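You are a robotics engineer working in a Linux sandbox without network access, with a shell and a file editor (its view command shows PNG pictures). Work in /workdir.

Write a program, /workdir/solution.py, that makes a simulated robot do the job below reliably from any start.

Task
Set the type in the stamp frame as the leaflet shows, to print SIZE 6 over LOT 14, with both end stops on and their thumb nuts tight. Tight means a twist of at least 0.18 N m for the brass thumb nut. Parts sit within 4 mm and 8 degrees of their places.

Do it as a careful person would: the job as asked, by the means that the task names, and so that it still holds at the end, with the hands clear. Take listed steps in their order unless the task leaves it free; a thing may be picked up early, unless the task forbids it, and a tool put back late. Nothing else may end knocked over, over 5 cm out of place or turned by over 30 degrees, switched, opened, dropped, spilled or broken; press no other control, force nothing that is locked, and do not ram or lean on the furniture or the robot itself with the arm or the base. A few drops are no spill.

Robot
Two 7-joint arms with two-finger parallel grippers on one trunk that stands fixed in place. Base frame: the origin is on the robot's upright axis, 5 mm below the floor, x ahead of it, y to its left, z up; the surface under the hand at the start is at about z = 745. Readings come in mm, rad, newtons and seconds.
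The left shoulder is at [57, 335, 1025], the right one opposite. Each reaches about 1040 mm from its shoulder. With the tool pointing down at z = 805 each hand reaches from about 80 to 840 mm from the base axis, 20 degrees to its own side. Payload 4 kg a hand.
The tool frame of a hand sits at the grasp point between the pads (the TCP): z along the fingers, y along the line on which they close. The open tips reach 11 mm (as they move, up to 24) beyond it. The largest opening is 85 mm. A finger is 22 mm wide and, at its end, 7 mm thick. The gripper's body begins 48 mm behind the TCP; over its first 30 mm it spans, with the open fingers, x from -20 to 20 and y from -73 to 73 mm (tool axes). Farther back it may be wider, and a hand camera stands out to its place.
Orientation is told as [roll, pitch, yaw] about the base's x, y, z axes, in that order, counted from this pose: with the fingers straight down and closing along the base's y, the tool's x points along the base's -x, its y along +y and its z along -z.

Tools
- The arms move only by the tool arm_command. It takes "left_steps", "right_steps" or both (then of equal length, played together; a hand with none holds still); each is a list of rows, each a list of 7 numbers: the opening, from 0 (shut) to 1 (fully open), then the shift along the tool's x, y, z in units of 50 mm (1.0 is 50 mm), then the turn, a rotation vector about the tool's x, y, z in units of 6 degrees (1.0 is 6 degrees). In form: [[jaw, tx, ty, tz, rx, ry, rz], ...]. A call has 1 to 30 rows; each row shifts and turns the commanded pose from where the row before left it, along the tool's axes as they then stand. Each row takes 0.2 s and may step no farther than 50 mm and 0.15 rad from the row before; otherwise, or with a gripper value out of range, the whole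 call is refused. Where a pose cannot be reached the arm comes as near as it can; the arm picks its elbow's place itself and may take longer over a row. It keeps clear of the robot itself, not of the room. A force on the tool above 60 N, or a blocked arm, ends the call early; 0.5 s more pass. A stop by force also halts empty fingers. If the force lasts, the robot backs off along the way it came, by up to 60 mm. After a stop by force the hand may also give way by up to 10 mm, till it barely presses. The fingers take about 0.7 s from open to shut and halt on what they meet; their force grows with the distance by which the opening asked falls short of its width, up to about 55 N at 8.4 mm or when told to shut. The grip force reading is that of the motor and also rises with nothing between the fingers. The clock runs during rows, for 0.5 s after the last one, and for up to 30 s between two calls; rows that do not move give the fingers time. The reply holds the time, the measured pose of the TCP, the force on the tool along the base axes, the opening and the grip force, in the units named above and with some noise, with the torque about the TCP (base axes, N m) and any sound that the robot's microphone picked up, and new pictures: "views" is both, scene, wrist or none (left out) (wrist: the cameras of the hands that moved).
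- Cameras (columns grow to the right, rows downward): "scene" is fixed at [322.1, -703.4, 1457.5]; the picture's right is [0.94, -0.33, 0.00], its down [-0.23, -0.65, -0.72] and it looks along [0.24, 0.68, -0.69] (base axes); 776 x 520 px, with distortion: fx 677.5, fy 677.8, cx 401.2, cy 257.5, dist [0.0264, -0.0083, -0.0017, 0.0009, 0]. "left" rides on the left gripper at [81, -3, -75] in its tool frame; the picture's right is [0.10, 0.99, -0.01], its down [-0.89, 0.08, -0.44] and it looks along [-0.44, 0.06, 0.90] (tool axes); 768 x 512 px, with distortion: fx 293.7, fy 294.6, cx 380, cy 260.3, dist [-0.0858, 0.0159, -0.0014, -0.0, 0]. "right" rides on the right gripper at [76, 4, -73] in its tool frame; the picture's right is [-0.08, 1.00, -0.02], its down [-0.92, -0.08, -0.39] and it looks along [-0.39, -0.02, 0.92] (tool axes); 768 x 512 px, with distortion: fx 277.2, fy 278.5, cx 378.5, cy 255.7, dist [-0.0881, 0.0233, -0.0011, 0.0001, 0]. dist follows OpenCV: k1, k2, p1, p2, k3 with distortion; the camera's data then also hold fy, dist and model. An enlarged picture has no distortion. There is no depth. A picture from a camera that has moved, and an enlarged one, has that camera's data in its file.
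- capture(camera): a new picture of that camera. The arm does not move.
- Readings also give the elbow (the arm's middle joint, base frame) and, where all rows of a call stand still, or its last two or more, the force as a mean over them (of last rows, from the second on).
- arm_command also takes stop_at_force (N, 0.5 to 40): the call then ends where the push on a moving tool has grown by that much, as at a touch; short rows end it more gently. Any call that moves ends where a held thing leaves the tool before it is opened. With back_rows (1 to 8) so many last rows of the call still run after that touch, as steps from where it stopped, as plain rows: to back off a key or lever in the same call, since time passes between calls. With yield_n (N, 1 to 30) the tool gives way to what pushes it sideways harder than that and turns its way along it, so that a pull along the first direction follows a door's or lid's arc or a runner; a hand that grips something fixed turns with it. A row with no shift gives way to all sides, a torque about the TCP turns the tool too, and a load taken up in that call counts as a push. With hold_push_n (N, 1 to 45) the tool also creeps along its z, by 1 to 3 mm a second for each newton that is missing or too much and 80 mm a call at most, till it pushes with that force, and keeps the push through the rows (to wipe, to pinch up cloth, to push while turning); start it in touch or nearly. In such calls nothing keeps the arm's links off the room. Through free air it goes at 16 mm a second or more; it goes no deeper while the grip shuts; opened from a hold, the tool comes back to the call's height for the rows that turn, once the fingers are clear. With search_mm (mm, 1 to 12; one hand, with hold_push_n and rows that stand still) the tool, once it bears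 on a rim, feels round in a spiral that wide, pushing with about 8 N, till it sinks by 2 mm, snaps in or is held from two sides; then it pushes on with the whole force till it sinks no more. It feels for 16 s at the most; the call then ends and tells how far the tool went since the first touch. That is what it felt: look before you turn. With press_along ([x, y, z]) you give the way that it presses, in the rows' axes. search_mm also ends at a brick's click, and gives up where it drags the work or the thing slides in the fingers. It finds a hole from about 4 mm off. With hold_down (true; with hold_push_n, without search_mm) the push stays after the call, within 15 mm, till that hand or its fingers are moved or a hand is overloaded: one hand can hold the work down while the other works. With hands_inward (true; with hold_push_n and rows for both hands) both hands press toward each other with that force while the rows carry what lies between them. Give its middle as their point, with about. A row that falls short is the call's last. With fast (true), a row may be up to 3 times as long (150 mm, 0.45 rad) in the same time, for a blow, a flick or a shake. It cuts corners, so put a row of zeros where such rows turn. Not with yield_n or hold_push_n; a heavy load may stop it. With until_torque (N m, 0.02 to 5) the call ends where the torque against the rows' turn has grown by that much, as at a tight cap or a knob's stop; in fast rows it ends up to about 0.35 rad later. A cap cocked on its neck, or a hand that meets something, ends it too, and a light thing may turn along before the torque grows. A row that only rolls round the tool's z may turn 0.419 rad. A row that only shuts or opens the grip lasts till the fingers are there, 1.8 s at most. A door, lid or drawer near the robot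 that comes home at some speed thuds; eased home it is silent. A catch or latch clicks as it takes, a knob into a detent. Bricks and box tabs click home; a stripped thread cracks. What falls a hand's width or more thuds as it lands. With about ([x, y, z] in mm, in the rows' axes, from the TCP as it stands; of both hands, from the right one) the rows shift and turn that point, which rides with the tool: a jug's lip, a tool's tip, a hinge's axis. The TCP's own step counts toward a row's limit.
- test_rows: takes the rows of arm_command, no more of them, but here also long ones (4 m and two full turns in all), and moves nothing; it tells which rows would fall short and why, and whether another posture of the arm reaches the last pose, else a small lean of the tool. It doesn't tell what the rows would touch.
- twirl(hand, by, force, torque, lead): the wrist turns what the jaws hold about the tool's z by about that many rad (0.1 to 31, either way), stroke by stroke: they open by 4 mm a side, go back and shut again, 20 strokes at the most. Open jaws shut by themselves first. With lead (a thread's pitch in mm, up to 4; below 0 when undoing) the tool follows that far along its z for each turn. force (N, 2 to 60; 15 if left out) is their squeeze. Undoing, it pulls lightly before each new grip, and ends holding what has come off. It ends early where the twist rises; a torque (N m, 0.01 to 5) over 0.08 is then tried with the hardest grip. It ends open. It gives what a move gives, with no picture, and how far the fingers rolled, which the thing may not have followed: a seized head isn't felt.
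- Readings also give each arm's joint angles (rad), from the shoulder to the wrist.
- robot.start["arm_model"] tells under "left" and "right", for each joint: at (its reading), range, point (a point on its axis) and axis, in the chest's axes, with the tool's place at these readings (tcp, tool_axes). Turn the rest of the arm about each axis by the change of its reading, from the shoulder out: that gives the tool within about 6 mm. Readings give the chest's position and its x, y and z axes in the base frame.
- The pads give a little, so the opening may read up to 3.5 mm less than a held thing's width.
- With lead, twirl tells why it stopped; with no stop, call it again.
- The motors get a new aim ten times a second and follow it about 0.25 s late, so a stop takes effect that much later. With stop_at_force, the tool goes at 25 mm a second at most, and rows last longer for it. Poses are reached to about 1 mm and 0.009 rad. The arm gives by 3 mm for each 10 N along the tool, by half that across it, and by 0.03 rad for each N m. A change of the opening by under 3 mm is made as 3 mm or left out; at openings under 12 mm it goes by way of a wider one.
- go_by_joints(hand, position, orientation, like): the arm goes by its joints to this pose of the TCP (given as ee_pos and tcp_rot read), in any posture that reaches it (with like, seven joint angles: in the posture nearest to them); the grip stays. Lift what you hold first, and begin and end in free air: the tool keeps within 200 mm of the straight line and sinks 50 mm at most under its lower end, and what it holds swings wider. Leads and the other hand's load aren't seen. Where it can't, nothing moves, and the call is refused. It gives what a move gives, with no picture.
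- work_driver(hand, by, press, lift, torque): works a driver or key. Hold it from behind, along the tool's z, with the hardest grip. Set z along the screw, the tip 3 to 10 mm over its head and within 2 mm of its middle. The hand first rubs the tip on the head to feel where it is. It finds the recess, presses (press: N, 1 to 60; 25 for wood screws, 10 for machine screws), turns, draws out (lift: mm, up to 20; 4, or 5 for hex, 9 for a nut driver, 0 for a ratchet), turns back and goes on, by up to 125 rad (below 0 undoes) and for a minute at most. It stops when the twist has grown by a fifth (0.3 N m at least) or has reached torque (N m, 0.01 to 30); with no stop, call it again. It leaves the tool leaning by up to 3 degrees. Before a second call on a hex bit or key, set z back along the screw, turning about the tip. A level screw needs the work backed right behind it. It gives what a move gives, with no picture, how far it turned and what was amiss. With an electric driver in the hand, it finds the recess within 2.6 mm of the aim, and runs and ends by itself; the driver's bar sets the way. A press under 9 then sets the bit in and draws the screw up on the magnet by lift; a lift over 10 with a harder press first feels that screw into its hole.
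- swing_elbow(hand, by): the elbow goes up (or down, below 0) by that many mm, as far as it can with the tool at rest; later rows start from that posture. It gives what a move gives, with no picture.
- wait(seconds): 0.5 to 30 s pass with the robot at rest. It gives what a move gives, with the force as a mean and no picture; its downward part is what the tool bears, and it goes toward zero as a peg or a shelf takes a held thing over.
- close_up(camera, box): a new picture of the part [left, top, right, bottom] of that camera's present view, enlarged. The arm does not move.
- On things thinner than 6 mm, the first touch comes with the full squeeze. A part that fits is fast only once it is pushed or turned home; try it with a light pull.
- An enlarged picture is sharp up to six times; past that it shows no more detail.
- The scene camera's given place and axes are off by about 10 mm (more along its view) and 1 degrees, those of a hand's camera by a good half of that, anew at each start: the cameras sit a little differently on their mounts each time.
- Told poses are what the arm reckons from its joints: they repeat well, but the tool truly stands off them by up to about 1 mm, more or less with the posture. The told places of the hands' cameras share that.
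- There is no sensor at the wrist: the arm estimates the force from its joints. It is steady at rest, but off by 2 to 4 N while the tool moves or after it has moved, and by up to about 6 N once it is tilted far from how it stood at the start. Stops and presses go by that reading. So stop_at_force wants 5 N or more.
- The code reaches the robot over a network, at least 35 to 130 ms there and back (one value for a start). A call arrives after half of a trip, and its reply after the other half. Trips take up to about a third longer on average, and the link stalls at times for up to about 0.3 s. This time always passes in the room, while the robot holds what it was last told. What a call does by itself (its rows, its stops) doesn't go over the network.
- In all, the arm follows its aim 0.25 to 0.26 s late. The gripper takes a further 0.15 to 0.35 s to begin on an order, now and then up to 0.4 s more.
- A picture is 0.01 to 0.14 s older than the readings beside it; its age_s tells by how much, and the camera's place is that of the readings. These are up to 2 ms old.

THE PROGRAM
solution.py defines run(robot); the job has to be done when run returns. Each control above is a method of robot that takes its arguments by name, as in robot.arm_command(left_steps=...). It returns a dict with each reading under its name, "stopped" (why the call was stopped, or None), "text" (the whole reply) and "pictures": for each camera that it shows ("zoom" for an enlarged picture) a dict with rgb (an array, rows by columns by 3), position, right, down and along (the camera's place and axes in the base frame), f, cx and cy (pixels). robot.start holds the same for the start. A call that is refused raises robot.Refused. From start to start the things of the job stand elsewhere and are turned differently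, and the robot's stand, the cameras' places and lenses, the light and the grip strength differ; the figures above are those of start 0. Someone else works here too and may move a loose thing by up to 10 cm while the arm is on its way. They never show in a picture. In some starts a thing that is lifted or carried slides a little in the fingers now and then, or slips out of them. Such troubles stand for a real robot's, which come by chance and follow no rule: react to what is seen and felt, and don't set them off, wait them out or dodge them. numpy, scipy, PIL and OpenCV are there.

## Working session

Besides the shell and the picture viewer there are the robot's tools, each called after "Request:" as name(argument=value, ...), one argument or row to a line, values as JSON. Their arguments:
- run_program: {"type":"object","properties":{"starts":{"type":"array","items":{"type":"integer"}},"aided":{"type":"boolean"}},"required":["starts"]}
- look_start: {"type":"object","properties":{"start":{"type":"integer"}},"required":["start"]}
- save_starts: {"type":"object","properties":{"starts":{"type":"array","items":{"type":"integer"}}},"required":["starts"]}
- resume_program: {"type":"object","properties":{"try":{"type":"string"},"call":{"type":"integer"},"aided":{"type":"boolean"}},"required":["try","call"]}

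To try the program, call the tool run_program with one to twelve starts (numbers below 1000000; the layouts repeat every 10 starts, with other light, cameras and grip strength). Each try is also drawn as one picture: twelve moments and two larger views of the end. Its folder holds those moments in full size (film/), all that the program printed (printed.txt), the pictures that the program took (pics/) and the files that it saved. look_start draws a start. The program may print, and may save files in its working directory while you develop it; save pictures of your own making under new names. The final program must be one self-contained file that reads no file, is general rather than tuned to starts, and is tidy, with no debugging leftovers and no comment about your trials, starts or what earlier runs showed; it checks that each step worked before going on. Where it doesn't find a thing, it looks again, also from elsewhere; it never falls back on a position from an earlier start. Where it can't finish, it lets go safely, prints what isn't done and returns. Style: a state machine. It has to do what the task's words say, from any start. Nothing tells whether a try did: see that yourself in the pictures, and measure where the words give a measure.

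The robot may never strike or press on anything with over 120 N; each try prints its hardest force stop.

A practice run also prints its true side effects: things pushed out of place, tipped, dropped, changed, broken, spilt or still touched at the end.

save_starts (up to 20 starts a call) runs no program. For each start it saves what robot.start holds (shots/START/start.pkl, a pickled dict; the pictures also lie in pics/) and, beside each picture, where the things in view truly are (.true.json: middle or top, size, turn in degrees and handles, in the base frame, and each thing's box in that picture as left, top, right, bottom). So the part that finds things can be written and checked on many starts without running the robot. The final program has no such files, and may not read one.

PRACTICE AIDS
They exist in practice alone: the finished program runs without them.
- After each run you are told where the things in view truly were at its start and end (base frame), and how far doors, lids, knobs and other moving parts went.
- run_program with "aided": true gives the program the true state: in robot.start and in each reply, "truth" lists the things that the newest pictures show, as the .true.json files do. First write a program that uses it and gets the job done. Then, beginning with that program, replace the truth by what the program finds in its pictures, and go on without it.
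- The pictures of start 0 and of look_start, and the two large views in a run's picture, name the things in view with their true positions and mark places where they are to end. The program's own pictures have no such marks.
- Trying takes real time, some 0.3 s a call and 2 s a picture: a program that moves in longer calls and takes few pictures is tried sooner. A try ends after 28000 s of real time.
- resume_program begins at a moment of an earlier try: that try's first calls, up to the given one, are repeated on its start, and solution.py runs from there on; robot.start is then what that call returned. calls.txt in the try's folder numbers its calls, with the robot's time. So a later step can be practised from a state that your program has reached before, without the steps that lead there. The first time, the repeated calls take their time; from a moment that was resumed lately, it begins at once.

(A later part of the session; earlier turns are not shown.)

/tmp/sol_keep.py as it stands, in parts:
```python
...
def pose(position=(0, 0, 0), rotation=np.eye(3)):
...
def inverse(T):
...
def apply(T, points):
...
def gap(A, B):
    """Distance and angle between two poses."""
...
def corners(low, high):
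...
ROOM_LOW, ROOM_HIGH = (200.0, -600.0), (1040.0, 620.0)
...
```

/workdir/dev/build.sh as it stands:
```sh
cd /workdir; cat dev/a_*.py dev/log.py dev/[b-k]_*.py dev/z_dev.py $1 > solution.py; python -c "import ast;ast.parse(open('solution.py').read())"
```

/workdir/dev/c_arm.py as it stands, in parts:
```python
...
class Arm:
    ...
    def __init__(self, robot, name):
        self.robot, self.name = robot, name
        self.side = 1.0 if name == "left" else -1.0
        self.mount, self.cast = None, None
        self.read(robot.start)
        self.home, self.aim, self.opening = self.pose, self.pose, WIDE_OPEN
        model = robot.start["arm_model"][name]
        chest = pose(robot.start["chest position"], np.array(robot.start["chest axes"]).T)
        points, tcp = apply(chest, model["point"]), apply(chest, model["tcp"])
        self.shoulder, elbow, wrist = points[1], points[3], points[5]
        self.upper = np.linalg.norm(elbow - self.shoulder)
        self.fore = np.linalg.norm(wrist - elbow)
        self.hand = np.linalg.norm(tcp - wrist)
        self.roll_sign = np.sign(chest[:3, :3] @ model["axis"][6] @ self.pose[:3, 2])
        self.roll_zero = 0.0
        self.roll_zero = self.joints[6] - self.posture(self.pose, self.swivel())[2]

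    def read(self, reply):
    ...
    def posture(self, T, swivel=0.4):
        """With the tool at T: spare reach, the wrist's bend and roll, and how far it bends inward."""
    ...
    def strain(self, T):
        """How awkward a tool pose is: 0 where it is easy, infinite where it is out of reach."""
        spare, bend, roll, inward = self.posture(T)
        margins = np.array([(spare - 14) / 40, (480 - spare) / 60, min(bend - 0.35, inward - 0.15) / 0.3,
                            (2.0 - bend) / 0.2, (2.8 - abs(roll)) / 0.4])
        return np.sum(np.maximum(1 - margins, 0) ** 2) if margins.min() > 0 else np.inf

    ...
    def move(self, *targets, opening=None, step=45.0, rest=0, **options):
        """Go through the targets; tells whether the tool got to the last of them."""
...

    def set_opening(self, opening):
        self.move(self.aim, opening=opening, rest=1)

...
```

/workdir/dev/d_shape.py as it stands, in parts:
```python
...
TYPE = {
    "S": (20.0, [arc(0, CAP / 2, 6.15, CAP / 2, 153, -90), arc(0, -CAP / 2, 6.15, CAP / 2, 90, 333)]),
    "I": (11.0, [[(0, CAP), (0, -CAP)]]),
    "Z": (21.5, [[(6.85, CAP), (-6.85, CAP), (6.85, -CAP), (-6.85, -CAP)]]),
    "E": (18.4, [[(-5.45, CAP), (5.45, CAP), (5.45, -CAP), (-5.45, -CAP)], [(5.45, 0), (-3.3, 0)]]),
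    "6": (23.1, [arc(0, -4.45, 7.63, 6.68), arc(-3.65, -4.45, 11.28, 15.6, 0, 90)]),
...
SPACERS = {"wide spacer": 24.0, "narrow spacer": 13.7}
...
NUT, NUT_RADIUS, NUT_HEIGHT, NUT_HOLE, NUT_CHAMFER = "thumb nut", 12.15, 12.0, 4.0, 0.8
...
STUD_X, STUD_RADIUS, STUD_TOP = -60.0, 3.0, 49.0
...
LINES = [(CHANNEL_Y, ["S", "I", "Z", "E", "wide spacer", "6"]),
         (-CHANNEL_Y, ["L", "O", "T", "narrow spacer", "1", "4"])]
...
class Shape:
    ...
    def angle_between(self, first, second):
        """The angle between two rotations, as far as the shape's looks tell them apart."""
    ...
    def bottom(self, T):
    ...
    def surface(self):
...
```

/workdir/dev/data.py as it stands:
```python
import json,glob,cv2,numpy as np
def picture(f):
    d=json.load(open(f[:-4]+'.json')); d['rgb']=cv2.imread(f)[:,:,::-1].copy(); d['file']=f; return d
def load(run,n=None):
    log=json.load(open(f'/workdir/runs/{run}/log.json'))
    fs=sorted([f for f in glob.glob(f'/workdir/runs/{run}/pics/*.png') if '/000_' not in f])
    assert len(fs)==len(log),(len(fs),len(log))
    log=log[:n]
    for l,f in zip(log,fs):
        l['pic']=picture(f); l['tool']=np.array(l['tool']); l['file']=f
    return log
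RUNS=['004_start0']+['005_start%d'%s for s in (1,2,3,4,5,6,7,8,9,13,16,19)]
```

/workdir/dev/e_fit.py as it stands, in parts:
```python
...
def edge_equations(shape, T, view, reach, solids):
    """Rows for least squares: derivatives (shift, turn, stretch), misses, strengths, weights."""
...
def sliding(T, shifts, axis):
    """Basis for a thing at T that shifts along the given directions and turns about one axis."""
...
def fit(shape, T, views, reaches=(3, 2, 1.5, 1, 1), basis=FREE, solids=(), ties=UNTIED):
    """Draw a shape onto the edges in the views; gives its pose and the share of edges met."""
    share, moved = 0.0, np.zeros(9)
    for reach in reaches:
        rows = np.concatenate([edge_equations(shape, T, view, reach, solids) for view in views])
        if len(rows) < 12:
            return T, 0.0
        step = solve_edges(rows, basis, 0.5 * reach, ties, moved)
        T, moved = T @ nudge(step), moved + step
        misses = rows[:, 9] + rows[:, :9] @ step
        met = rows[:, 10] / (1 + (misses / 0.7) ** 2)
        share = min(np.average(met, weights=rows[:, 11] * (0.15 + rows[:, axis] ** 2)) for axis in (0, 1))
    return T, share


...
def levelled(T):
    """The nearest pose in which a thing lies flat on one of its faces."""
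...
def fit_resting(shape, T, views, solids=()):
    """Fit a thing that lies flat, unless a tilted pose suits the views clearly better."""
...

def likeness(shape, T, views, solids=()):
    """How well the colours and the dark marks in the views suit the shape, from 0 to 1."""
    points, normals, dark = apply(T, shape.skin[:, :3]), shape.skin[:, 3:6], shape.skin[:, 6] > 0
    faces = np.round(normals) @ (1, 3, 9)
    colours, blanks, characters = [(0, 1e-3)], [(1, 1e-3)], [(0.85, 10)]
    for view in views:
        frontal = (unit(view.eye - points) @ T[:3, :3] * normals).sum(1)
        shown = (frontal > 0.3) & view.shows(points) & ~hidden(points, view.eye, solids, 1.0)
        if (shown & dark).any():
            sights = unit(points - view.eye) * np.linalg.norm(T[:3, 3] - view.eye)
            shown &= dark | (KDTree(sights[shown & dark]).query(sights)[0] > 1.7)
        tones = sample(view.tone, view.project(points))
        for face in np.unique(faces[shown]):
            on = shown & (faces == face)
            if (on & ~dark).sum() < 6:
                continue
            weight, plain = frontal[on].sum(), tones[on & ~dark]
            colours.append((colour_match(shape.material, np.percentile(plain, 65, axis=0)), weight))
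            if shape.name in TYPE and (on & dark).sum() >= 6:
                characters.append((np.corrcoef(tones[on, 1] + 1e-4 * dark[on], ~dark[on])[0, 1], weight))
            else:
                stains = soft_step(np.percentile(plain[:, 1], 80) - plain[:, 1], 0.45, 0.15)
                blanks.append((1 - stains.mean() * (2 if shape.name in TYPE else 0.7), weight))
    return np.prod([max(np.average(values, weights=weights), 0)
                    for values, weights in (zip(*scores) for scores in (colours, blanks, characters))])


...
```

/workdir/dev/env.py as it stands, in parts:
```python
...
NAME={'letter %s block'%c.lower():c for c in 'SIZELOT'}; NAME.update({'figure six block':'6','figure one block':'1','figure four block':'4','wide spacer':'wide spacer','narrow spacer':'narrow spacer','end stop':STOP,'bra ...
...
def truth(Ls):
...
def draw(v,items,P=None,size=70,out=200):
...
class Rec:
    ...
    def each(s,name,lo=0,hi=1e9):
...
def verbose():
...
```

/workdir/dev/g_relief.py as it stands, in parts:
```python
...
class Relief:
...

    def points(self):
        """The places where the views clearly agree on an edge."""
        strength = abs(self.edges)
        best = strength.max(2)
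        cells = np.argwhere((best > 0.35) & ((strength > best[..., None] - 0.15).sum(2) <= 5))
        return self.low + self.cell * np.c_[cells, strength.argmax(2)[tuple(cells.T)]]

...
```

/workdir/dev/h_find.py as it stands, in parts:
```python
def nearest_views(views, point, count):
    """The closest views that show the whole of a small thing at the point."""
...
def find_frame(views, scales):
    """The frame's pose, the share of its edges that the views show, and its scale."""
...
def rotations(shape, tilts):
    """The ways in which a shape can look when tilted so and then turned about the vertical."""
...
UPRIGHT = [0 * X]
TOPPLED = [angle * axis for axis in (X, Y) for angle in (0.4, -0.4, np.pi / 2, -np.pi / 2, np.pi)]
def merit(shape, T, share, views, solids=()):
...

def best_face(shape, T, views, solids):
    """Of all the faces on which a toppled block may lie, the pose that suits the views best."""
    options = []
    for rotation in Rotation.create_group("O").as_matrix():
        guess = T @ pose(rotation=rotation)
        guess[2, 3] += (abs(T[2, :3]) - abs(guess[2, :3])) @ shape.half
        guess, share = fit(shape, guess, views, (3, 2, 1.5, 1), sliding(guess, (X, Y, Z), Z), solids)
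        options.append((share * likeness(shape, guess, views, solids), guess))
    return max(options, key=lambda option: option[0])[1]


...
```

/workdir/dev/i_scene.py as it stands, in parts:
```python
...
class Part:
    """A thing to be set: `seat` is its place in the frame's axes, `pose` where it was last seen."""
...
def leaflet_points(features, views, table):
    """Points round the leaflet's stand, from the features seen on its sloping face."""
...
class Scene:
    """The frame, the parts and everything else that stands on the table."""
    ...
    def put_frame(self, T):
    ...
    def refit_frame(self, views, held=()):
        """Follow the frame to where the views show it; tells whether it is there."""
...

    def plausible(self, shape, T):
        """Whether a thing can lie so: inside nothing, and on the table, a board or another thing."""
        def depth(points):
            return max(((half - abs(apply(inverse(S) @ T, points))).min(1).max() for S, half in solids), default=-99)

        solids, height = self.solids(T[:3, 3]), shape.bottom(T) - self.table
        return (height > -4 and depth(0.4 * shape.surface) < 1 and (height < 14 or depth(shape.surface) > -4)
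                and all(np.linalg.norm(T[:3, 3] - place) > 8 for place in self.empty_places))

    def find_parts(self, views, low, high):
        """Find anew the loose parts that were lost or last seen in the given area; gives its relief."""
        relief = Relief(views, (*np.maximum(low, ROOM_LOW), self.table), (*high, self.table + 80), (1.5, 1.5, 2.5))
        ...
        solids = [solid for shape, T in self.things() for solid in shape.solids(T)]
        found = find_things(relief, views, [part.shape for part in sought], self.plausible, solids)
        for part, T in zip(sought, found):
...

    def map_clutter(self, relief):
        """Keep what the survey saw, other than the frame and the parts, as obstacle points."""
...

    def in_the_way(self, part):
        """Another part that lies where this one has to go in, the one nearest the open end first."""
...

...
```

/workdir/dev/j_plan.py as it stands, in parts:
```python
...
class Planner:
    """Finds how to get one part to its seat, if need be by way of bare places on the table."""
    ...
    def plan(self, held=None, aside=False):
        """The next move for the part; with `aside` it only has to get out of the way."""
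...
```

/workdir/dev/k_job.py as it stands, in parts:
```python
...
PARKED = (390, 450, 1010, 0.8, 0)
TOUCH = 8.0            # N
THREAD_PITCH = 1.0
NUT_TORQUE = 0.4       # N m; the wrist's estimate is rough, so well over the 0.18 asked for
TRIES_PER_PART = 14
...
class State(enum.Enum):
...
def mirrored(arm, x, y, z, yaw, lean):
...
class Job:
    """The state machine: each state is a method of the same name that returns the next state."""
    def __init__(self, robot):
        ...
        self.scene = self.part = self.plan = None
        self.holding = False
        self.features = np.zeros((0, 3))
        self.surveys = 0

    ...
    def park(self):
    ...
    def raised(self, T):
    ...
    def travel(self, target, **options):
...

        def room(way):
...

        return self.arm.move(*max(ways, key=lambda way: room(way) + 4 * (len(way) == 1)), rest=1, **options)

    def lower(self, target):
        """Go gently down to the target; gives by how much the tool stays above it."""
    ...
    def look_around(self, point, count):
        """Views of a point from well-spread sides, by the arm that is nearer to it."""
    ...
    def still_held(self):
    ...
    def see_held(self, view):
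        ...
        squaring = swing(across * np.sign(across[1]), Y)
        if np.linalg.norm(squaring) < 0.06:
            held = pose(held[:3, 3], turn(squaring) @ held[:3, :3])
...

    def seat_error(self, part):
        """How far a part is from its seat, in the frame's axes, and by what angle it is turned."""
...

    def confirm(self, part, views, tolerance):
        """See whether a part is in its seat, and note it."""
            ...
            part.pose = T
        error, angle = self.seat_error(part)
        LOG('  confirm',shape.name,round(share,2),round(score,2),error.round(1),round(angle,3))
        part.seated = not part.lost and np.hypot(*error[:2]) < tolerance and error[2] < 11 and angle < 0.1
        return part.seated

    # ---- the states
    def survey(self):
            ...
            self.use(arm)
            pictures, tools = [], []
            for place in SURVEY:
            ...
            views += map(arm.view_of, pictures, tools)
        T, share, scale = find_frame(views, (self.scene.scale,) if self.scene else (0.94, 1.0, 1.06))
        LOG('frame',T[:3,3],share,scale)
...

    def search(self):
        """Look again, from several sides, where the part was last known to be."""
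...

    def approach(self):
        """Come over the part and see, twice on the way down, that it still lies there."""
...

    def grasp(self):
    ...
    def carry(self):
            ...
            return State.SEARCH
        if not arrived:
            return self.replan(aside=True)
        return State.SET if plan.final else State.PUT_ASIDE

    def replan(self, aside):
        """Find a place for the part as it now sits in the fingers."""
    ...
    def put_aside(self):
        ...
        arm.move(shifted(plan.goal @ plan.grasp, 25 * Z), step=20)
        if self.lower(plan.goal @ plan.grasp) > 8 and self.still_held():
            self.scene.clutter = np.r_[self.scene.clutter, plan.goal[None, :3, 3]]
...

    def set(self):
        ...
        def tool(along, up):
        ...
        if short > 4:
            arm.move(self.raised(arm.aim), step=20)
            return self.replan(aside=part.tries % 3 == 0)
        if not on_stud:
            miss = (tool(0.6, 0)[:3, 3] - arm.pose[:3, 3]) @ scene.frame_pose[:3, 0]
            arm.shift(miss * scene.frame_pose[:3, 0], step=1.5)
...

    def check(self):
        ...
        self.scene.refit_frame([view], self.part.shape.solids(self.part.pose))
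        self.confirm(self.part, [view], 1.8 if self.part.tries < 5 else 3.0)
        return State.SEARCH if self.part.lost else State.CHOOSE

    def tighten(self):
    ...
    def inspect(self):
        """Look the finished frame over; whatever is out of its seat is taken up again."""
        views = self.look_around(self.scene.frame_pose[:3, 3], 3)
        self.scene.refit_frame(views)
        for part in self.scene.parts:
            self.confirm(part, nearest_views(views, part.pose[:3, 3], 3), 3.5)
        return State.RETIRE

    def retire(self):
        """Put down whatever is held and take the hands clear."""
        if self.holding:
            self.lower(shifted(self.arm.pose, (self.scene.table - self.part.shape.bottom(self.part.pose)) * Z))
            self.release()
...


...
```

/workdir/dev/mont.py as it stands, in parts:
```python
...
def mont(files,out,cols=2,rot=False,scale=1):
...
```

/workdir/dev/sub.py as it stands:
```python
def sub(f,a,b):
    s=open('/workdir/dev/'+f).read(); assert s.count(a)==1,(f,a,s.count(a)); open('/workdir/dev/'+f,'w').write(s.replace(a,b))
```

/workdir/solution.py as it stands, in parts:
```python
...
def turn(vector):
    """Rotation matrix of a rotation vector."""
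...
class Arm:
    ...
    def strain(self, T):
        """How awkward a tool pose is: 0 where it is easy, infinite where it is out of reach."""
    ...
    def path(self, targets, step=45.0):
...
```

```bash
cd /workdir && cat > /tmp/e.py <<'E'
exec(open('/workdir/dev/sub.py').read())
f='c_arm.py'
sub(f,'''        self.mount, self.cast = None, None
''','''        self.mount, self.cast, self.out_of_reach = None, None, []
''')
sub(f,'''        spare, bend, roll, inward = self.posture(T)
''','''        if any(np.less(gap(T, missed), (50, 0.5)).all() for missed in self.out_of_reach):
            return np.inf
        spare, bend, roll, inward = self.posture(T)
        own_side = (T[:3, 3] - self.hand * T[:3, 2]) @ (0.6, self.side, 0)
''')
sub(f,'''(2.8 - abs(roll)) / 0.4])''','''(2.8 - abs(roll)) / 0.4, (own_side + 50) / 100])''')
sub(f,'''    def set_opening(self''','''    def unwind(self):
        """If the wrist has flipped over, go back to the posture of the start."""
        if self.joints[5] < 0.1 or abs(self.joints[4]) > 2.2:
            self.move(pose(self.home[:3, 3], self.aim[:3, :3]))
            position, orientation, joints = (self.robot.start[self.name + key]
                                             for key in ("_ee_pos", "_tcp_rot", "_joint angles"))
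            self.read(self.robot.go_by_joints(hand=self.name, position=position, orientation=orientation, like=joints))
            LOG('UNWOUND',self.joints)
            self.aim = self.pose

    def set_opening(self''')
f='e_fit.py'
sub(f,'''    for reach in reaches:
        rows = np.concatenate([edge_equations(shape, T, view, reach, solids) for view in views])
''','''    for reach in reaches if views else ():
        rows = np.concatenate([edge_equations(shape, T, view, reach, solids) for view in views])
''')
f='h_find.py'
s=open('/workdir/dev/h_find.py').read()
s=s[:s.index('def best_face')]+'''def best_face(shape, T, views, solids, odds):
    """Of all the faces on which a block may lie, the pose that suits the views best."""
    options, faces = [], []
    for rotation in sorted(Rotation.create_group("O").as_matrix(), key=np.trace, reverse=True):
        if all(shape.angle_between(rotation, other) > 0.1 for other in faces):
            faces.append(rotation)
            guess = T @ pose(rotation=rotation)
            guess[2, 3] += (abs(T[2, :3]) - abs(guess[2, :3])) @ shape.half
            guess, share = fit(shape, guess, views, (4, 3, 2, 1.5, 1), sliding(guess, (X, Y, Z), Z), solids)
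            options.append((share * likeness(shape, guess, views, solids) * (odds(shape, guess) + 0.01), guess))
    LOG('  faces',shape.name,np.round([o[0] for o in options][:1]+sorted([o[0] for o in options][1:])[::-1][:2],2))
    return max(options, key=lambda option: option[0])[1]


def find_things(relief, views, shapes, odds, solids):
    """Poses for the shapes, or None where there is none; `odds` tells how likely a pose is at all."""
    pool, found = [], [None] * len(shapes)

    def likely(shape, T):
        return all(gap(T, other)[0] > 11 for other in found if other is not None) and odds(shape, T)

    for tilts, tries, enough in ((UPRIGHT, 2, 0.8), (TOPPLED, 8, 0.55)):
        missing = dict.fromkeys(shape for shape, T in zip(shapes, found) if T is None)
        options = [(shape, rotation) for shape in missing for rotation in rotations(shape, tilts)]
        rankings = relief.search(options, 60) if options else []
        rankings = (ranking for ranking in rankings if any(likely(shape, T) for _, shape, T in ranking[:3]))
        for ranking in itertools.islice(rankings, len(missing) + 8):
            tried = []
            for _, shape, T in ranking:
                if len(tried) < tries and not any(shape is other and shape.angle_between(T[:3, :3], rotation) < 0.5
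                                                  for other, rotation in tried):
                    tried.append((shape, T[:3, :3]))
                    near = nearest_views(views, T[:3, 3], 6)
                    if len(near) >= 2:
                        T, share = fit_resting(shape, T, near, solids)
                        pool.append((merit(shape, T, share, near, solids) * odds(shape, T), share, shape, T, near))
        pool.sort(key=lambda option: -option[0] - 0.3 * option[1])
        for score, _, shape, T, near in pool:
            wanted = [i for i, other in enumerate(shapes) if other is shape and found[i] is None]
            if score > enough and wanted and likely(shape, T):
                doubtful = shape.name in SPACERS or (shape.name in TYPE and T[2, 2] < 0.7)
                found[wanted[0]] = best_face(shape, T, near, solids, odds) if doubtful else T
    LOG('pool',[(p[2].name[:4],round(p[0],2),p[3][:3,3].round().astype(int),round(p[3][2,2],1)) for p in pool[:len(shapes)+4]],[T is not None for T in found])
    return found


'''
open('/workdir/dev/h_find.py','w').write(s)
f='i_scene.py'
s=open('/workdir/dev/i_scene.py').read()
a,b=s.index('    def plausible'),s.index('    def find_parts')
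s=s[:a]+'''    def odds(self, shape, T):
        """From 0 to 1: a thing lies inside nothing, on something, and hardly where the fingers met nothing."""
        def depth(points, boxes):
            return max(((half - abs(apply(inverse(S) @ T, points))).min(1).max() for S, half in boxes), default=-99)

        solids, height = self.solids(T[:3, 3]), shape.bottom(T) - self.table
        core = shape.surface.clip(3.5 - shape.half, shape.half - 3.5)
        possible = (height > -4 and (height < 14 or depth(shape.surface, solids) > -4)
                    and depth(core, [solid for solid in solids if solid[1].min() > STUD_RADIUS + 1]) < 0.5)
        return possible * 0.75 ** sum(np.linalg.norm(T[:3, 3] - place) < 8 for place in self.empty_places)

'''+s[b:]
s=s.replace('self.plausible','self.odds')
s=s.replace('''    def in_the_way(self''','''    def over_frame(self, point, margin):
        return (abs(apply(inverse(self.frame_pose), point)) < self.frame.half + margin)[:2].all()

    def in_the_way(self''')
open('/workdir/dev/i_scene.py','w').write(s)
E
python /tmp/e.py; cat > dev/t_find.py <<'E'
# replays find_parts of runs and compares with the truth
exec(open('/workdir/dev/env.py').read())
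L=[]
def LOG(*a,**k): L.append(a)
for run in sys.argv[1:]:
    run,*rg=run.split(':'); R=Rec(run)
    for n,job,args in R.each('find_parts',*map(int,rg)):
        sc=job.scene; views=args[0]; old={id(p):p.pose for p in sc.parts}; L.clear(); t0=time.time()
        if job.part is None or True: sc.find_parts(*args)
        tr=[t for v in views for t in R.truth.get(v.n,[]) if t['name'] in NAME]
        o=''
        for p in sc.parts:
            if p.seated: continue
            ts=[t for t in tr if NAME[t['name']]==p.shape.name]
            if p.lost: o+=' LOST %s%s'%(p.shape.name,[(t['centre'],t['tilt']) for t in ts[-1:]])
            elif p.pose is not old[id(p)] and tr:
                if not ts: o+=' ?%s'%p.shape.name*(p.shape.name!=NUT); continue
                t=min(ts,key=lambda t:np.linalg.norm(t['centre']-p.pose[:3,3])); d=np.linalg.norm(t['centre']-p.pose[:3,3])
                tilt=np.degrees(np.arccos(np.clip(p.pose[2,2],-1,1))); e=abs(tilt-t['tilt'])
                if p.shape.name not in TYPE and p.shape.name!=NUT: e=min(e,abs(180-tilt-t['tilt']))
                if (d>4 or e>12) and not (p.shape.name==NUT and d>30): o+=' BAD %s d%.1f tilt%d/%d'%(p.shape.name,d,tilt,t['tilt'])
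        print(run,n,'%ds'%(time.time()-t0),o,*['%s%s'%(l[1][:4],l[2]) for l in L if l[0]=='  faces' and 'spacer' in l[1]],flush=True)
E
(OMP_NUM_THREADS=1 python dev/t_find.py 015_start8:0:260 015_start6 015_start9 015_start0 > /tmp/f1.txt 2>&1 &  OMP_NUM_THREADS=1 python dev/t_find.py 015_start7:0:280 015_start5 015_start4 014_start1:0:15 014_start2:0:15 014_start3:0:15 > /tmp/f2.txt 2>&1; wait); cat /tmp/f1.txt /tmp/f2.txt | awk 'NF>3' | sed 's/015_start//' | cut -c1-200
```

```text
8 14 14s  wide[0.51 0.34 0.3 ] narr[0.48 0.29 0.2 ]
8 111 1s  wide[0.61 0.45 0.22]
8 125 13s  LOST O[([526.0, -44.0, 751.0], 0)]
8 186 10s  BAD T d1.6 tilt179/90
8 217 6s  narr[0.56 0.34 0.24]
8 229 7s  narr[0.58 0.25 0.18]
8 236 8s  narr[0.62 0.26 0.  ]
8 244 9s  narr[0.46 0.19 0.13]
8 258 14s  narr[0.39 0.22 0.  ]
6 14 22s  wide[0.6  0.47 0.38] narr[0.59 0.41 0.19]
6 23 11s  narr[0.58 0.34 0.24]
6 49 2s  narr[0.65 0.33 0.18]
6 86 11s  narr[0.71 0.42 0.2 ]
6 105 2s  wide[0.45 0.57 0.3 ]
6 184 11s  BAD T d1.5 tilt179/90 narr[0.63 0.39 0.2 ]
6 193 10s  narr[0.6  0.31 0.29]
6 212 6s  LOST narrow spacer[([562.0, 48.0, 783.0], 90)]
6 226 15s  narr[0.53 0.26 0.25]
9 14 17s  narr[0.63 0.34 0.17] wide[0.63 0.42 0.3 ]
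0 14 11s  wide[0.68 0.34 0.23] narr[0.68 0.35 0.15]
7 14 21s  wide[0.61 0.4  0.22] narr[0.58 0.27 0.2 ]
7 40 2s  wide[0.63 0.41 0.  ]
7 61 11s  narr[0.61 0.37 0.24]
7 100 2s  BAD wide spacer d1.0 tilt13/90 wide[0.49 0.44 0.2 ]
7 186 2s  narr[0.68 0.23 0.15]
5 14 13s  narr[0.63 0.28 0.21] wide[0.61 0.33 0.29]
5 68 3s  narr[0.73 0.25 0.15] wide[0.67 0.44 0.31]
5 148 2s  narr[0.64 0.4  0.27]
5 248 7s  LOST wide spacer[([528.0, 44.0, 761.0], 0)]
4 14 12s  wide[0.69 0.42 0.  ] narr[0.65 0.3  0.21]
4 21 13s  narr[0.63 0.35 0.22]
4 56 3s  narr[0.65 0.3  0.16]
4 89 1s  wide[0.69 0.01 0.  ]
4 138 9s  BAD T d1.3 tilt179/90
4 171 6s  narr[0.72 0.26 0.25]
4 180 6s  narr[0.72 0.24 0.  ]
4 270 4s  LOST thumb nut[([709.0, 346.0, 741.0], 17)]
Traceback (most recent call last):
  File "/workdir/dev/t_find.py", line 9, in <module>
    if job.part is None or True: sc.find_parts(*args)
  File "/workdir/dev/i_scene.py", line 130, in find_parts
    found = find_things(relief, views, [part.shape for part in sought], self.odds, solids)
  File "/workdir/dev/h_find.py", line 75, in find_things
    for ranking in itertools.islice(rankings, len(missing) + 8):
  File "/workdir/dev/h_find.py", line 74, in <genexpr>
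    rankings = (ranking for ranking in rankings if any(likely(shape, T) for _, shape, T in ranking[:3]))
  File "/workdir/dev/h_find.py", line 74, in <genexpr>
    rankings = (ranking for ranking in rankings if any(likely(shape, T) for _, shape, T in ranking[:3]))
  File "/workdir/dev/h_find.py", line 68, in likely
    return all(gap(T, other)[0] > 11 for other in found if other is not None) and odds(shape, T)
  File "/workdir/dev/i_scene.py", line 120, in odds
    return possible * 0.75 ** sum(np.linalg.norm(T[:3, 3] - place) < 8 for place in self.empty_places)
AttributeError: 'Scene' object has no attribute 'empty_places'
```

```bash
cd /workdir && cat > /tmp/a.py <<'E'
exec(open('dev/env.py').read())
ims=[]; verbose()
for run,n0,name,P in (('015_start4',138,'T',None),('015_start6',184,'T',None),('015_start7',100,'wide spacer',None),('015_start8',125,'O',(526,-44,751)),('015_start6',212,'narrow spacer',(562,48,783))):
  for n,job,args in Rec(run).each('find_parts',n0,n0):
    job.scene.find_parts(*args); p=[p for p in job.scene.parts if p.shape.name==name][0]
    for v in args[0]: ims.append(draw(v,[] if p.lost else [(p.shape,p.pose)],np.array(P,float) if P else p.pose[:3,3],80,220))
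mont(ims,'v/a.png',5)
E
python /tmp/a.py | sed 's/array//g' | cut -c1-250
```

```text
  faces T [0.68 0.68 0.63]
pool [('T', 0.9, ([589, 191, 745]), -1.0), ('T', 0.9, ([589, 191, 745]), -1.0), ('T', 0.88, ([589, 191, 745]), 0.0), ('T', 0.88, ([589, 191, 745]), 0.0), ('T', 0.4, ([702, 322, 753]), 0.2)] [True]
  faces narrow spacer [0.63 0.39 0.2 ]
  faces T [0.57 0.57 0.53]
pool [('4', 0.98, ([ 510, -197,  747]), 1.0), ('narr', 0.9, ([585, -35, 747]), 1.0), ('T', 0.86, ([481, -89, 747]), -1.0), ('T', 0.86, ([481, -89, 747]), -1.0), ('T', 0.83, ([481, -89, 747]), 0.0), ('T', 0.45, ([481, -89, 747]), -0.0), ('T', 0.12, ([
  faces wide spacer [0.49 0.44 0.2 ]
pool [('wide', 0.85, ([693,  93, 749]), 1.0), ('wide', 0.09, ([881, -49, 746]), 1.0), ('wide', 0.0, ([555,   8, 753]), 1.0), ('wide', 0.0, ([524, 132, 771]), 0.9), ('wide', 0.0, ([595,   0, 767]), 1.0)] [True]
pool [('6', 0.68, ([495, -37, 751]), 1.0), ('6', 0.67, ([495, -37, 751]), 1.0), ('6', 0.67, ([495, -37, 751]), 1.0), ('6', 0.67, ([495, -37, 751]), 1.0), ('6', 0.67, ([495, -37, 751]), 1.0), ('O', 0.53, ([527, -44, 751]), 1.0)] [True, False]
pool [('narr', 0.05, ([600,  51, 765]), -0.1), ('narr', 0.04, ([597,  52, 762]), 1.0), ('narr', 0.05, ([599,  51, 763]), -1.0), ('narr', 0.0, ([475,  62, 753]), 0.0), ('narr', 0.0, ([619,  62, 746]), 0.0)] [False]
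```

View /workdir/v/a.png

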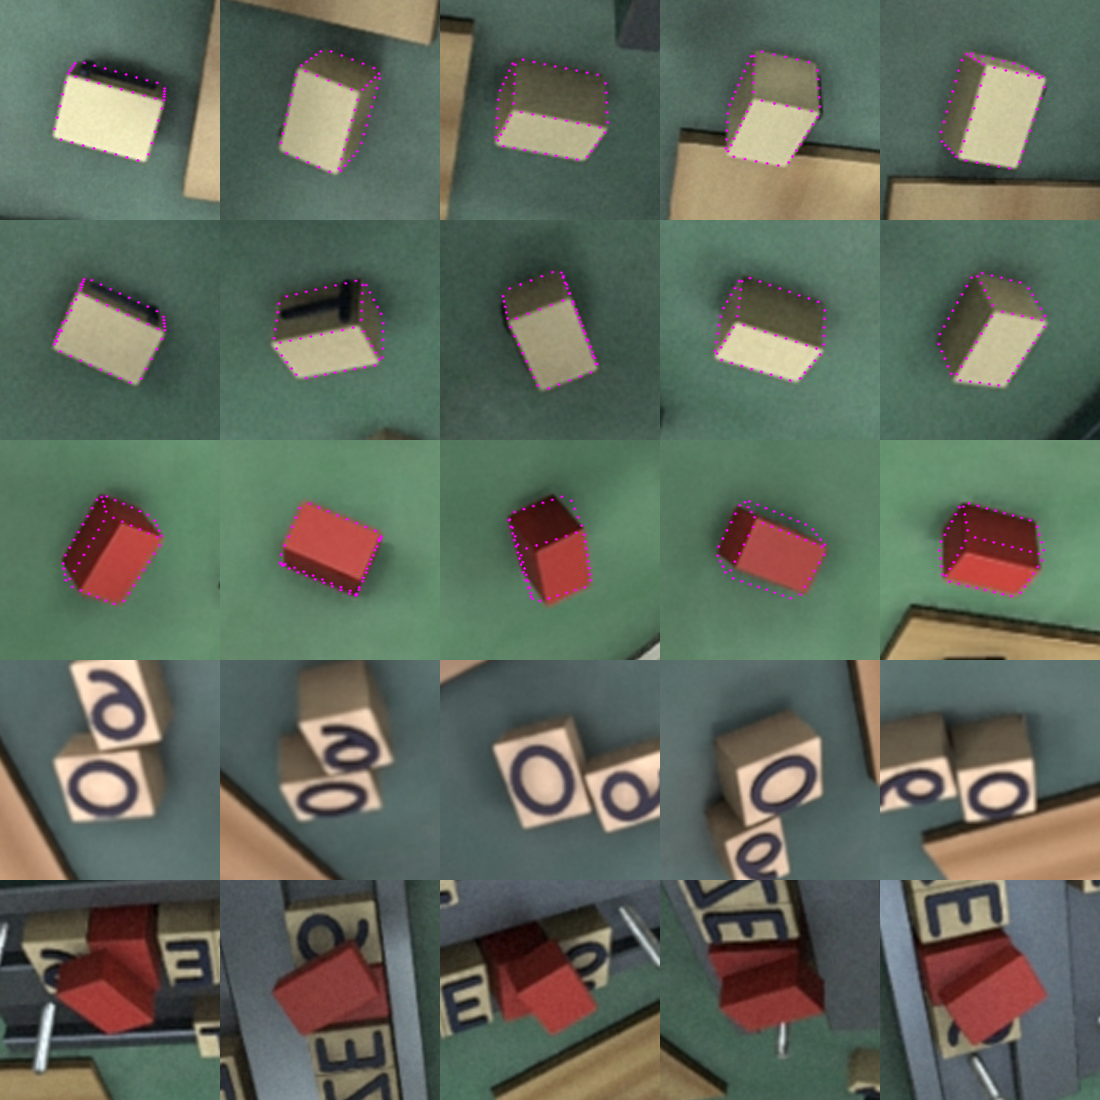

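```bash
cd /workdir && cat > /tmp/e.py <<'E'
exec(open('/workdir/dev/sub.py').read())
f='h_find.py'
s=open('/workdir/dev/'+f).read()
a,b=s.index('    options, faces = [], []'),s.index("    LOG('  faces'")
s=s[:a]+'''    options, faces = [], []
    for rotation in sorted(Rotation.create_group("O").as_matrix(), key=np.trace, reverse=True):
        if all(shape.angle_between(rotation, other) > 0.1 for other in faces):
            faces.append(rotation)
    for start, rotation in itertools.product([T, levelled(T)][:1 + (abs(T[2, :3]).max() < 0.999)], faces):
        guess = start @ pose(rotation=rotation)
        guess[2, 3] += (abs(start[2, :3]) - abs(guess[2, :3])) @ shape.half
        guess, share = fit(shape, guess, views, (4, 3, 2, 1.5, 1), sliding(guess, (X, Y, Z), Z), solids)
        options.append((share * likeness(shape, guess, views, solids, True) * (odds(shape, guess) + 0.01), guess))
'''+s[b:]
open('/workdir/dev/'+f,'w').write(s)
f='e_fit.py'
sub(f,'''def likeness(shape, T, views, solids=()):
    """How well the colours and the dark marks in the views suit the shape, from 0 to 1."""
''','''def likeness(shape, T, views, solids=(), strict=False):
    """How well colours and dark marks suit the shape, from 0 to 1; if `strict`, one stray mark counts in full."""
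''')
sub(f,'''    return np.prod([max(np.average''','''    if strict:
        blanks = [min(blanks)]
    return np.prod([max(np.average''')
f='g_relief.py'
sub(f,'''    def points(self):''','''    def erase(self, solids):
        """Forget the edges of the things that are known."""
        for T, half in solids:
            outline = (apply(T, corners(-half - 2, half + 2)) - self.low) / self.cell
            low, high = np.clip([outline.min(0), outline.max(0) + 1], 0, self.count).astype(int)
            cells = np.mgrid[tuple(map(slice, low, high))].reshape(3, -1).T
            inside = (abs(apply(inverse(T), self.low + self.cell * cells)) < half + 2).all(1)
            self.edges[tuple(cells[inside].T)] = 0

    def points(self):''')
f='i_scene.py'
sub(f,'''        found = find_things(''','''        relief.erase(solids)
        found = find_things(''')
sub(f,'''        return possible * 0.75 ** sum(np.linalg.norm(T[:3, 3] - place) < 8 for place in self.empty_places)
''','''        misses = sum(np.linalg.norm(T[:3, 3] - place) < 8 for place in self.empty_places)
        return possible * min(1.04 + 0.04 * height, 1) * 0.75 ** misses
''')
sub('t_find.py','sc=job.scene;',"sc=job.scene; sc.empty_places=getattr(sc,'empty_places',[]);")
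E
python /tmp/e.py; sed -i 's/job.scene.find_parts(\*args);/print(job.scene.empty_places); job.scene.find_parts(*args);/' /tmp/a.py; python /tmp/a.py | sed 's/array//g' | cut -c1-200
```

```text
[]
  faces T [0.65 0.65 0.61]
pool [('T', 0.88, ([589, 191, 745]), -1.0), ('T', 0.88, ([589, 191, 745]), -1.0), ('T', 0.88, ([589, 191, 745]), 0.0), ('T', 0.88, ([589, 191, 745]), 0.0), ('T', 0.23, ([589, 191, 745]), -0.0)] [True]
[]
  faces narrow spacer [0.6  0.26 0.17]
  faces T [0.06 0.52 0.28]
pool [('4', 0.98, ([ 510, -197,  747]), 1.0), ('narr', 0.9, ([585, -35, 747]), 1.0), ('T', 0.85, ([481, -89, 747]), -1.0), ('T', 0.85, ([481, -89, 747]), -1.0), ('T', 0.83, ([481, -89, 747]), 0.0), ('
[]
  faces wide spacer [0.44 0.65 0.38]
pool [('wide', 0.85, ([693,  93, 749]), 1.0), ('wide', 0.09, ([881, -49, 746]), 1.0), ('wide', 0.0, ([555,   6, 753]), 1.0), ('wide', 0.0, ([829,  45, 803]), 1.0), ('wide', 0.0, ([583, 133, 803]), 1.0
[]
pool [('6', 0.68, ([495, -37, 751]), 1.0), ('6', 0.67, ([495, -37, 751]), 1.0), ('6', 0.67, ([495, -37, 751]), 1.0), ('6', 0.67, ([495, -37, 751]), 1.0), ('6', 0.67, ([495, -37, 751]), 1.0), ('O', 0.5
[]
  faces narrow spacer [0.63 0.23 0.  ]
pool [('narr', 0.91, ([563,  49, 784]), -0.0), ('narr', 0.84, ([564,  49, 784]), 0.9), ('narr', 0.73, ([563,  48, 786]), 0.8), ('narr', 0.59, ([554,  43, 784]), 0.9), ('narr', 0.52, ([553,  52, 787]),
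```

```bash
cd /workdir && cat > /tmp/e.py <<'E'
exec(open('/workdir/dev/sub.py').read())
f='h_find.py'
sub(f,'''        for score, _, shape, T, near in pool:
            wanted = [i for i, other in enumerate(shapes) if other is shape and found[i] is None]
            if score > enough and wanted and likely(shape, T):
                doubtful = shape.name in SPACERS or (shape.name in TYPE and T[2, 2] < 0.7)
                found[wanted[0]] = best_face(shape, T, near, solids, odds) if doubtful else T
''','''        for _, share, shape, T, near in pool:
            wanted = [i for i, other in enumerate(shapes) if other is shape and found[i] is None]
            if wanted and likely(shape, T) * merit(shape, T, share, near, solids) > enough:
                if shape.name in SPACERS or (shape.name in TYPE and T[2, 2] < 0.7):
                    T = best_face(shape, T, near, solids, odds)
                found[wanted[0]], solids = T, solids + shape.solids(T)
''')
f='k_job.py'
sub(f,'''        self.holding = False
        self.features''','''        self.holding = False
        self.frame_in_doubt = False
        self.features''')
sub(f,'''        return self.arm.move(*max(ways, key=lambda way: room(way) + 4 * (len(way) == 1)), rest=1, **options)
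''','''        width = self.arm.width
        arrived = self.arm.move(*max(ways, key=lambda way: room(way) + 4 * (len(way) == 1)), rest=1, **options)
        if not arrived and (self.arm.width > 0.6 * width or not self.holding):
            self.arm.out_of_reach.append(target)
            self.arm.unwind()
        return arrived
''')
sub(f,'''error[2] < 11 and angle < 0.1
        return part.seated
''','''error[2] < 11 and angle < 0.06 + tolerance / 45
        return part.seated

    def find_lost(self, views, low, high):
        """Look for the parts in an area, first in their seats if that is where they last were."""
        for part in self.scene.parts:
            if part.lost and part.pose is not None and np.linalg.norm(self.seat_error(part)[0]) < 12:
                self.confirm(part, nearest_views(views, part.pose[:3, 3], 3), 3.0)
        return self.scene.find_parts(views, low, high)
''')
s=open('/workdir/dev/'+f).read()
a,b=s.index('        T, share, scale = find_frame('),s.index('    def approach(self)')
s=s[:a]+'''        if not self.scene or not self.scene.refit_frame(nearest_views(views, self.scene.frame_pose[:3, 3], 6)):
            T, share, scale = find_frame(views, (self.scene.scale,) if self.scene else (0.94, 1.0, 1.06))
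            LOG('frame',T[:3,3],share,scale)
            if share < 0.45 and self.scene is None:
                return State.SURVEY
            if self.scene is None:
                self.scene = Scene(T, scale)
                self.scene.leaflet = leaflet_points(self.features, views, self.scene.table)
            if share >= 0.45:
                self.scene.put_frame(T)
        self.scene.map_clutter(self.find_lost(views, ROOM_LOW, ROOM_HIGH))
        return State.CHOOSE

    def search(self):
        """Look again, from several sides, where the part was last known to be."""
        self.part.lost, point = True, self.part.pose[:3, 3]
        views = self.look_around(point, 5)
        if self.scene.over_frame(point, 60):
            self.frame_in_doubt = True
            if not self.scene.refit_frame(views):
                return State.SURVEY
        self.find_lost(views, point[:2] - 220, point[:2] + 220)
        return State.CHOOSE

    def choose(self):
        """Take the next part in the leaflet's order, or what lies in its way, and plan its next move."""
        scene = self.scene
        part = next((part for part in scene.parts if not part.done), None)
        if part is None:
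            return State.INSPECT
        if part.lost:
            return State.SURVEY
        self.surveys = 0
        if self.frame_in_doubt and part.shape.name != NUT and not any(
                scene.over_frame(other.pose[:3, 3], 0) for other in scene.parts if not (other.lost or other.seated)):
            return State.INSPECT
        blocker = None if part.seated else scene.in_the_way(part)
        self.part = blocker or part
        self.part.tries += 1
        if self.part.tries > TRIES_PER_PART:
            return State.RETIRE
        if part.seated:
            return State.TIGHTEN
        self.part.seated = False
        self.plan = Planner(scene, self.arms, self.part).plan(aside=blocker is not None)
        if self.plan: LOG(' plan',self.part.shape.name,self.plan.arm.name,self.plan.final,round(self.plan.cost,1),round(self.plan.width,2),self.plan.grasp[:3,2:].T.round(2).tolist())
        return State.APPROACH if self.plan else State.SEARCH

'''+s[b:]
open('/workdir/dev/'+f,'w').write(s)
sub(f,'''        if not arrived:
            return self.replan(aside=True)
''','''        if not arrived:
            self.part.pose = goal
            return self.replan(aside=True)
''')
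sub(f,"@ plan.grasp) > 8 and self","@ plan.grasp) > BOARD + 5 and self")
sub(f,"TOUCH = 8.0            # N\n","TOUCH = 8.0            # N\nBOARD = 9.0            # how thick the boards on the table may be\n")
sub(f,'''            arm.move(self.raised(arm.aim), step=20)
            return self.replan(aside=part.tries % 3 == 0)
''','''            arm.move(self.raised(arm.aim), step=20)
            self.frame_in_doubt = True
            return self.replan(aside=part.tries % 3 == 0)
''')
sub(f,"tool(0.6, 0)","tool(1.0, 0)")
sub(f,'''1.8 if self.part.tries < 5 else 3.0)
''','''1.8 if self.part.tries < 5 else 3.0)
        self.frame_in_doubt |= self.part.shape.name == LINES[-1][1][-1]
''')
sub(f,'''        """Look the finished frame over; whatever is out of its seat is taken up again."""
        views = self.look_around(self.scene.frame_pose[:3, 3], 3)
        self.scene.refit_frame(views)
        for part in self.scene.parts:
            self.confirm(part, nearest_views(views, part.pose[:3, 3], 3), 3.5)
        return State.RETIRE
''','''        """Look the frame over: before the stops go on, after a mishap and at the end."""
        scene, self.frame_in_doubt = self.scene, False
        finished = all(part.done for part in scene.parts)
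        views = self.look_around(scene.frame_pose[:3, 3], 4)
        scene.refit_frame(views)
        for part in scene.parts:
            if part.seated and not self.confirm(part, nearest_views(views, part.pose[:3, 3], 4), 3.5):
                part.lost = True
                if not finished:
                    self.part = part
                    return State.SEARCH
        return State.RETIRE if finished else State.CHOOSE
''')
sub(f,'''        if self.holding:
            self.lower(''','''        if self.holding and self.still_held():
            self.lower(''')
sub(f,"if np.linalg.norm(squaring) < 0.06:","if np.linalg.norm(squaring) < (0.2 if abs(self.arm.width - self.plan.width) < 0.6 else 0.06):")
E
python /tmp/e.py
```

```text
(no output)
```

```bash
cd /workdir && cat > /tmp/e.py <<'E'
exec(open('/workdir/dev/sub.py').read())
f='k_job.py'
sub(f,'''        if self.scene.over_frame(point, 60):
            self.frame_in_doubt = True
            if not self.scene.refit_frame(views):
                return State.SURVEY
        self.find_lost(views, point[:2] - 220, point[:2] + 220)
''','''        at_frame = self.scene.over_frame(point, 40)
        if at_frame and not self.scene.refit_frame(views):
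            return State.SURVEY
        self.find_lost(views, point[:2] - 220, point[:2] + 220)
        self.frame_in_doubt |= at_frame and not self.part.seated
''')
sub(f,'''        error, angle = self.seat_error(part)
        LOG('  confirm',shape.name,round(share,2),round(score,2),error.round(1),round(angle,3))
        part.seated = not part.lost and np.hypot(*error[:2]) < tolerance and error[2] < 11 and angle < 0.06 + tolerance / 45
        return part.seated
''','''        LOG('  confirm',shape.name,round(share,2),round(score,2),self.seat_error(part)[0].round(1),round(self.seat_error(part)[1],3))
        part.seated = self.in_seat(part, tolerance)
        return part.seated
''')
sub(f,'''    def confirm(self''','''    def in_seat(self, part, tolerance):
        if part.lost:
            return False
        error, angle = self.seat_error(part)
        return (np.hypot(*error[:2]) < tolerance and angle < 0.06 + tolerance / 45
                and error[2] < (11 if part.shape.name == NUT else 3))

    def confirm(self''')
sub(f,'''        return self.scene.find_parts(views, low, high)
''','''        relief = self.scene.find_parts(views, low, high)
        for part in self.scene.parts:
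            part.seated = part.seated or self.in_seat(part, 3.0)
        return relief
''')
sub(f,'''        if self.plan: LOG(' plan\'''','''        for neighbour in scene.loose_near(self.part) if self.plan is None else ():
            self.plan = Planner(scene, self.arms, neighbour).plan(aside=True)
            if self.plan:
                self.part = neighbour
                break
        if self.plan: LOG(' plan\'''')
sub(f,'''        if self.frame_in_doubt and part.shape.name != NUT and not any(
                scene.over_frame(other.pose[:3, 3], 0) for other in scene.parts if not (other.lost or other.seated)):
''','''        littered = any(scene.over_frame(other.pose[:3, 3], 0) for other in scene.loose_parts())
        if self.frame_in_doubt and part.shape.name != NUT and not littered:
''')
sub(f,"scene.loose_near(self.part)","scene.neighbours(self.part)")
f='i_scene.py'
sub(f,'''    def over_frame(''','''    def loose_parts(self):
        return [part for part in self.parts if not (part.lost or part.seated)]

    def neighbours(self, part):
        return [other for other in self.loose_parts() if other is not part and gap(other.pose, part.pose)[0] < 60]

    def over_frame(''')
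E
python /tmp/e.py; cat > dev/x_drop2.py <<'E'

def experiment(job):
    rng=np.random.default_rng(int(abs(job.arm.pose[:3,3]).sum()*10)+job.robot.start['pictures']['scene']['rgb'].sum()%1000)
    carry=Job.carry; count={}; want={NUT:3,'I':2,'narrow spacer':1,'wide spacer':1}
    Part.done=property(lambda p: p.shape.name not in want or count.get(id(p),0)>want[p.shape.name])
    def c(self):
        n=count.get(id(self.part),0)
        if self.plan.final:
            count[id(self.part)]=n+1; self.part.tries=0
            if self.part.done: return self.replan(aside=True)
            arm=self.arm; goal=self.scene.frame_pose@self.plan.goal
            P=arm.path([self.raised(arm.aim),self.raised(goal@self.plan.grasp)],30)
            k=rng.integers(2,len(P)-1); LOG('DROP',k,len(P))
            arm.move(*P[1:k+1])
            if self.part.shape.name==NUT and n<2:
                for a in rng.permutation([.8,-.8]):
                    T=self.raised(arm.aim)@pose(rotation=turn(a*Y))
                    if arm.strain(T)<1 and T[0,3]<720 and T[2,2]<-.5: arm.move(T); break
            arm.set_opening(arm.width+12); arm.set_opening(0)
            self.still_held(); return State.SEARCH
        return carry(self)
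    Job.carry=c
    job.run()
    arm=job.arms[1]; job.arm=job.arms[0]; job.park()
    arm.move(mirrored(arm,380,300,900,0,0)); arm.move(mirrored(arm,380,300,900,0,-1.0)); arm.unwind(); arm.move(mirrored(arm,380,300,900,0,0))
E
sh dev/build.sh dev/x_drop2.py; python -c "import ast;ast.parse(open('solution.py').read())"; python -m pyflakes solution.py 2>&1 | head; python dev/t_find.py 015_start8:125:125 015_start5:0:15
```

```text
python3.13: No module named pyflakes
015_start8 125 12s 
015_start5 14 9s  narr[0.53 0.2  0.14] wide[0.49 0.22 0.2 ]
```

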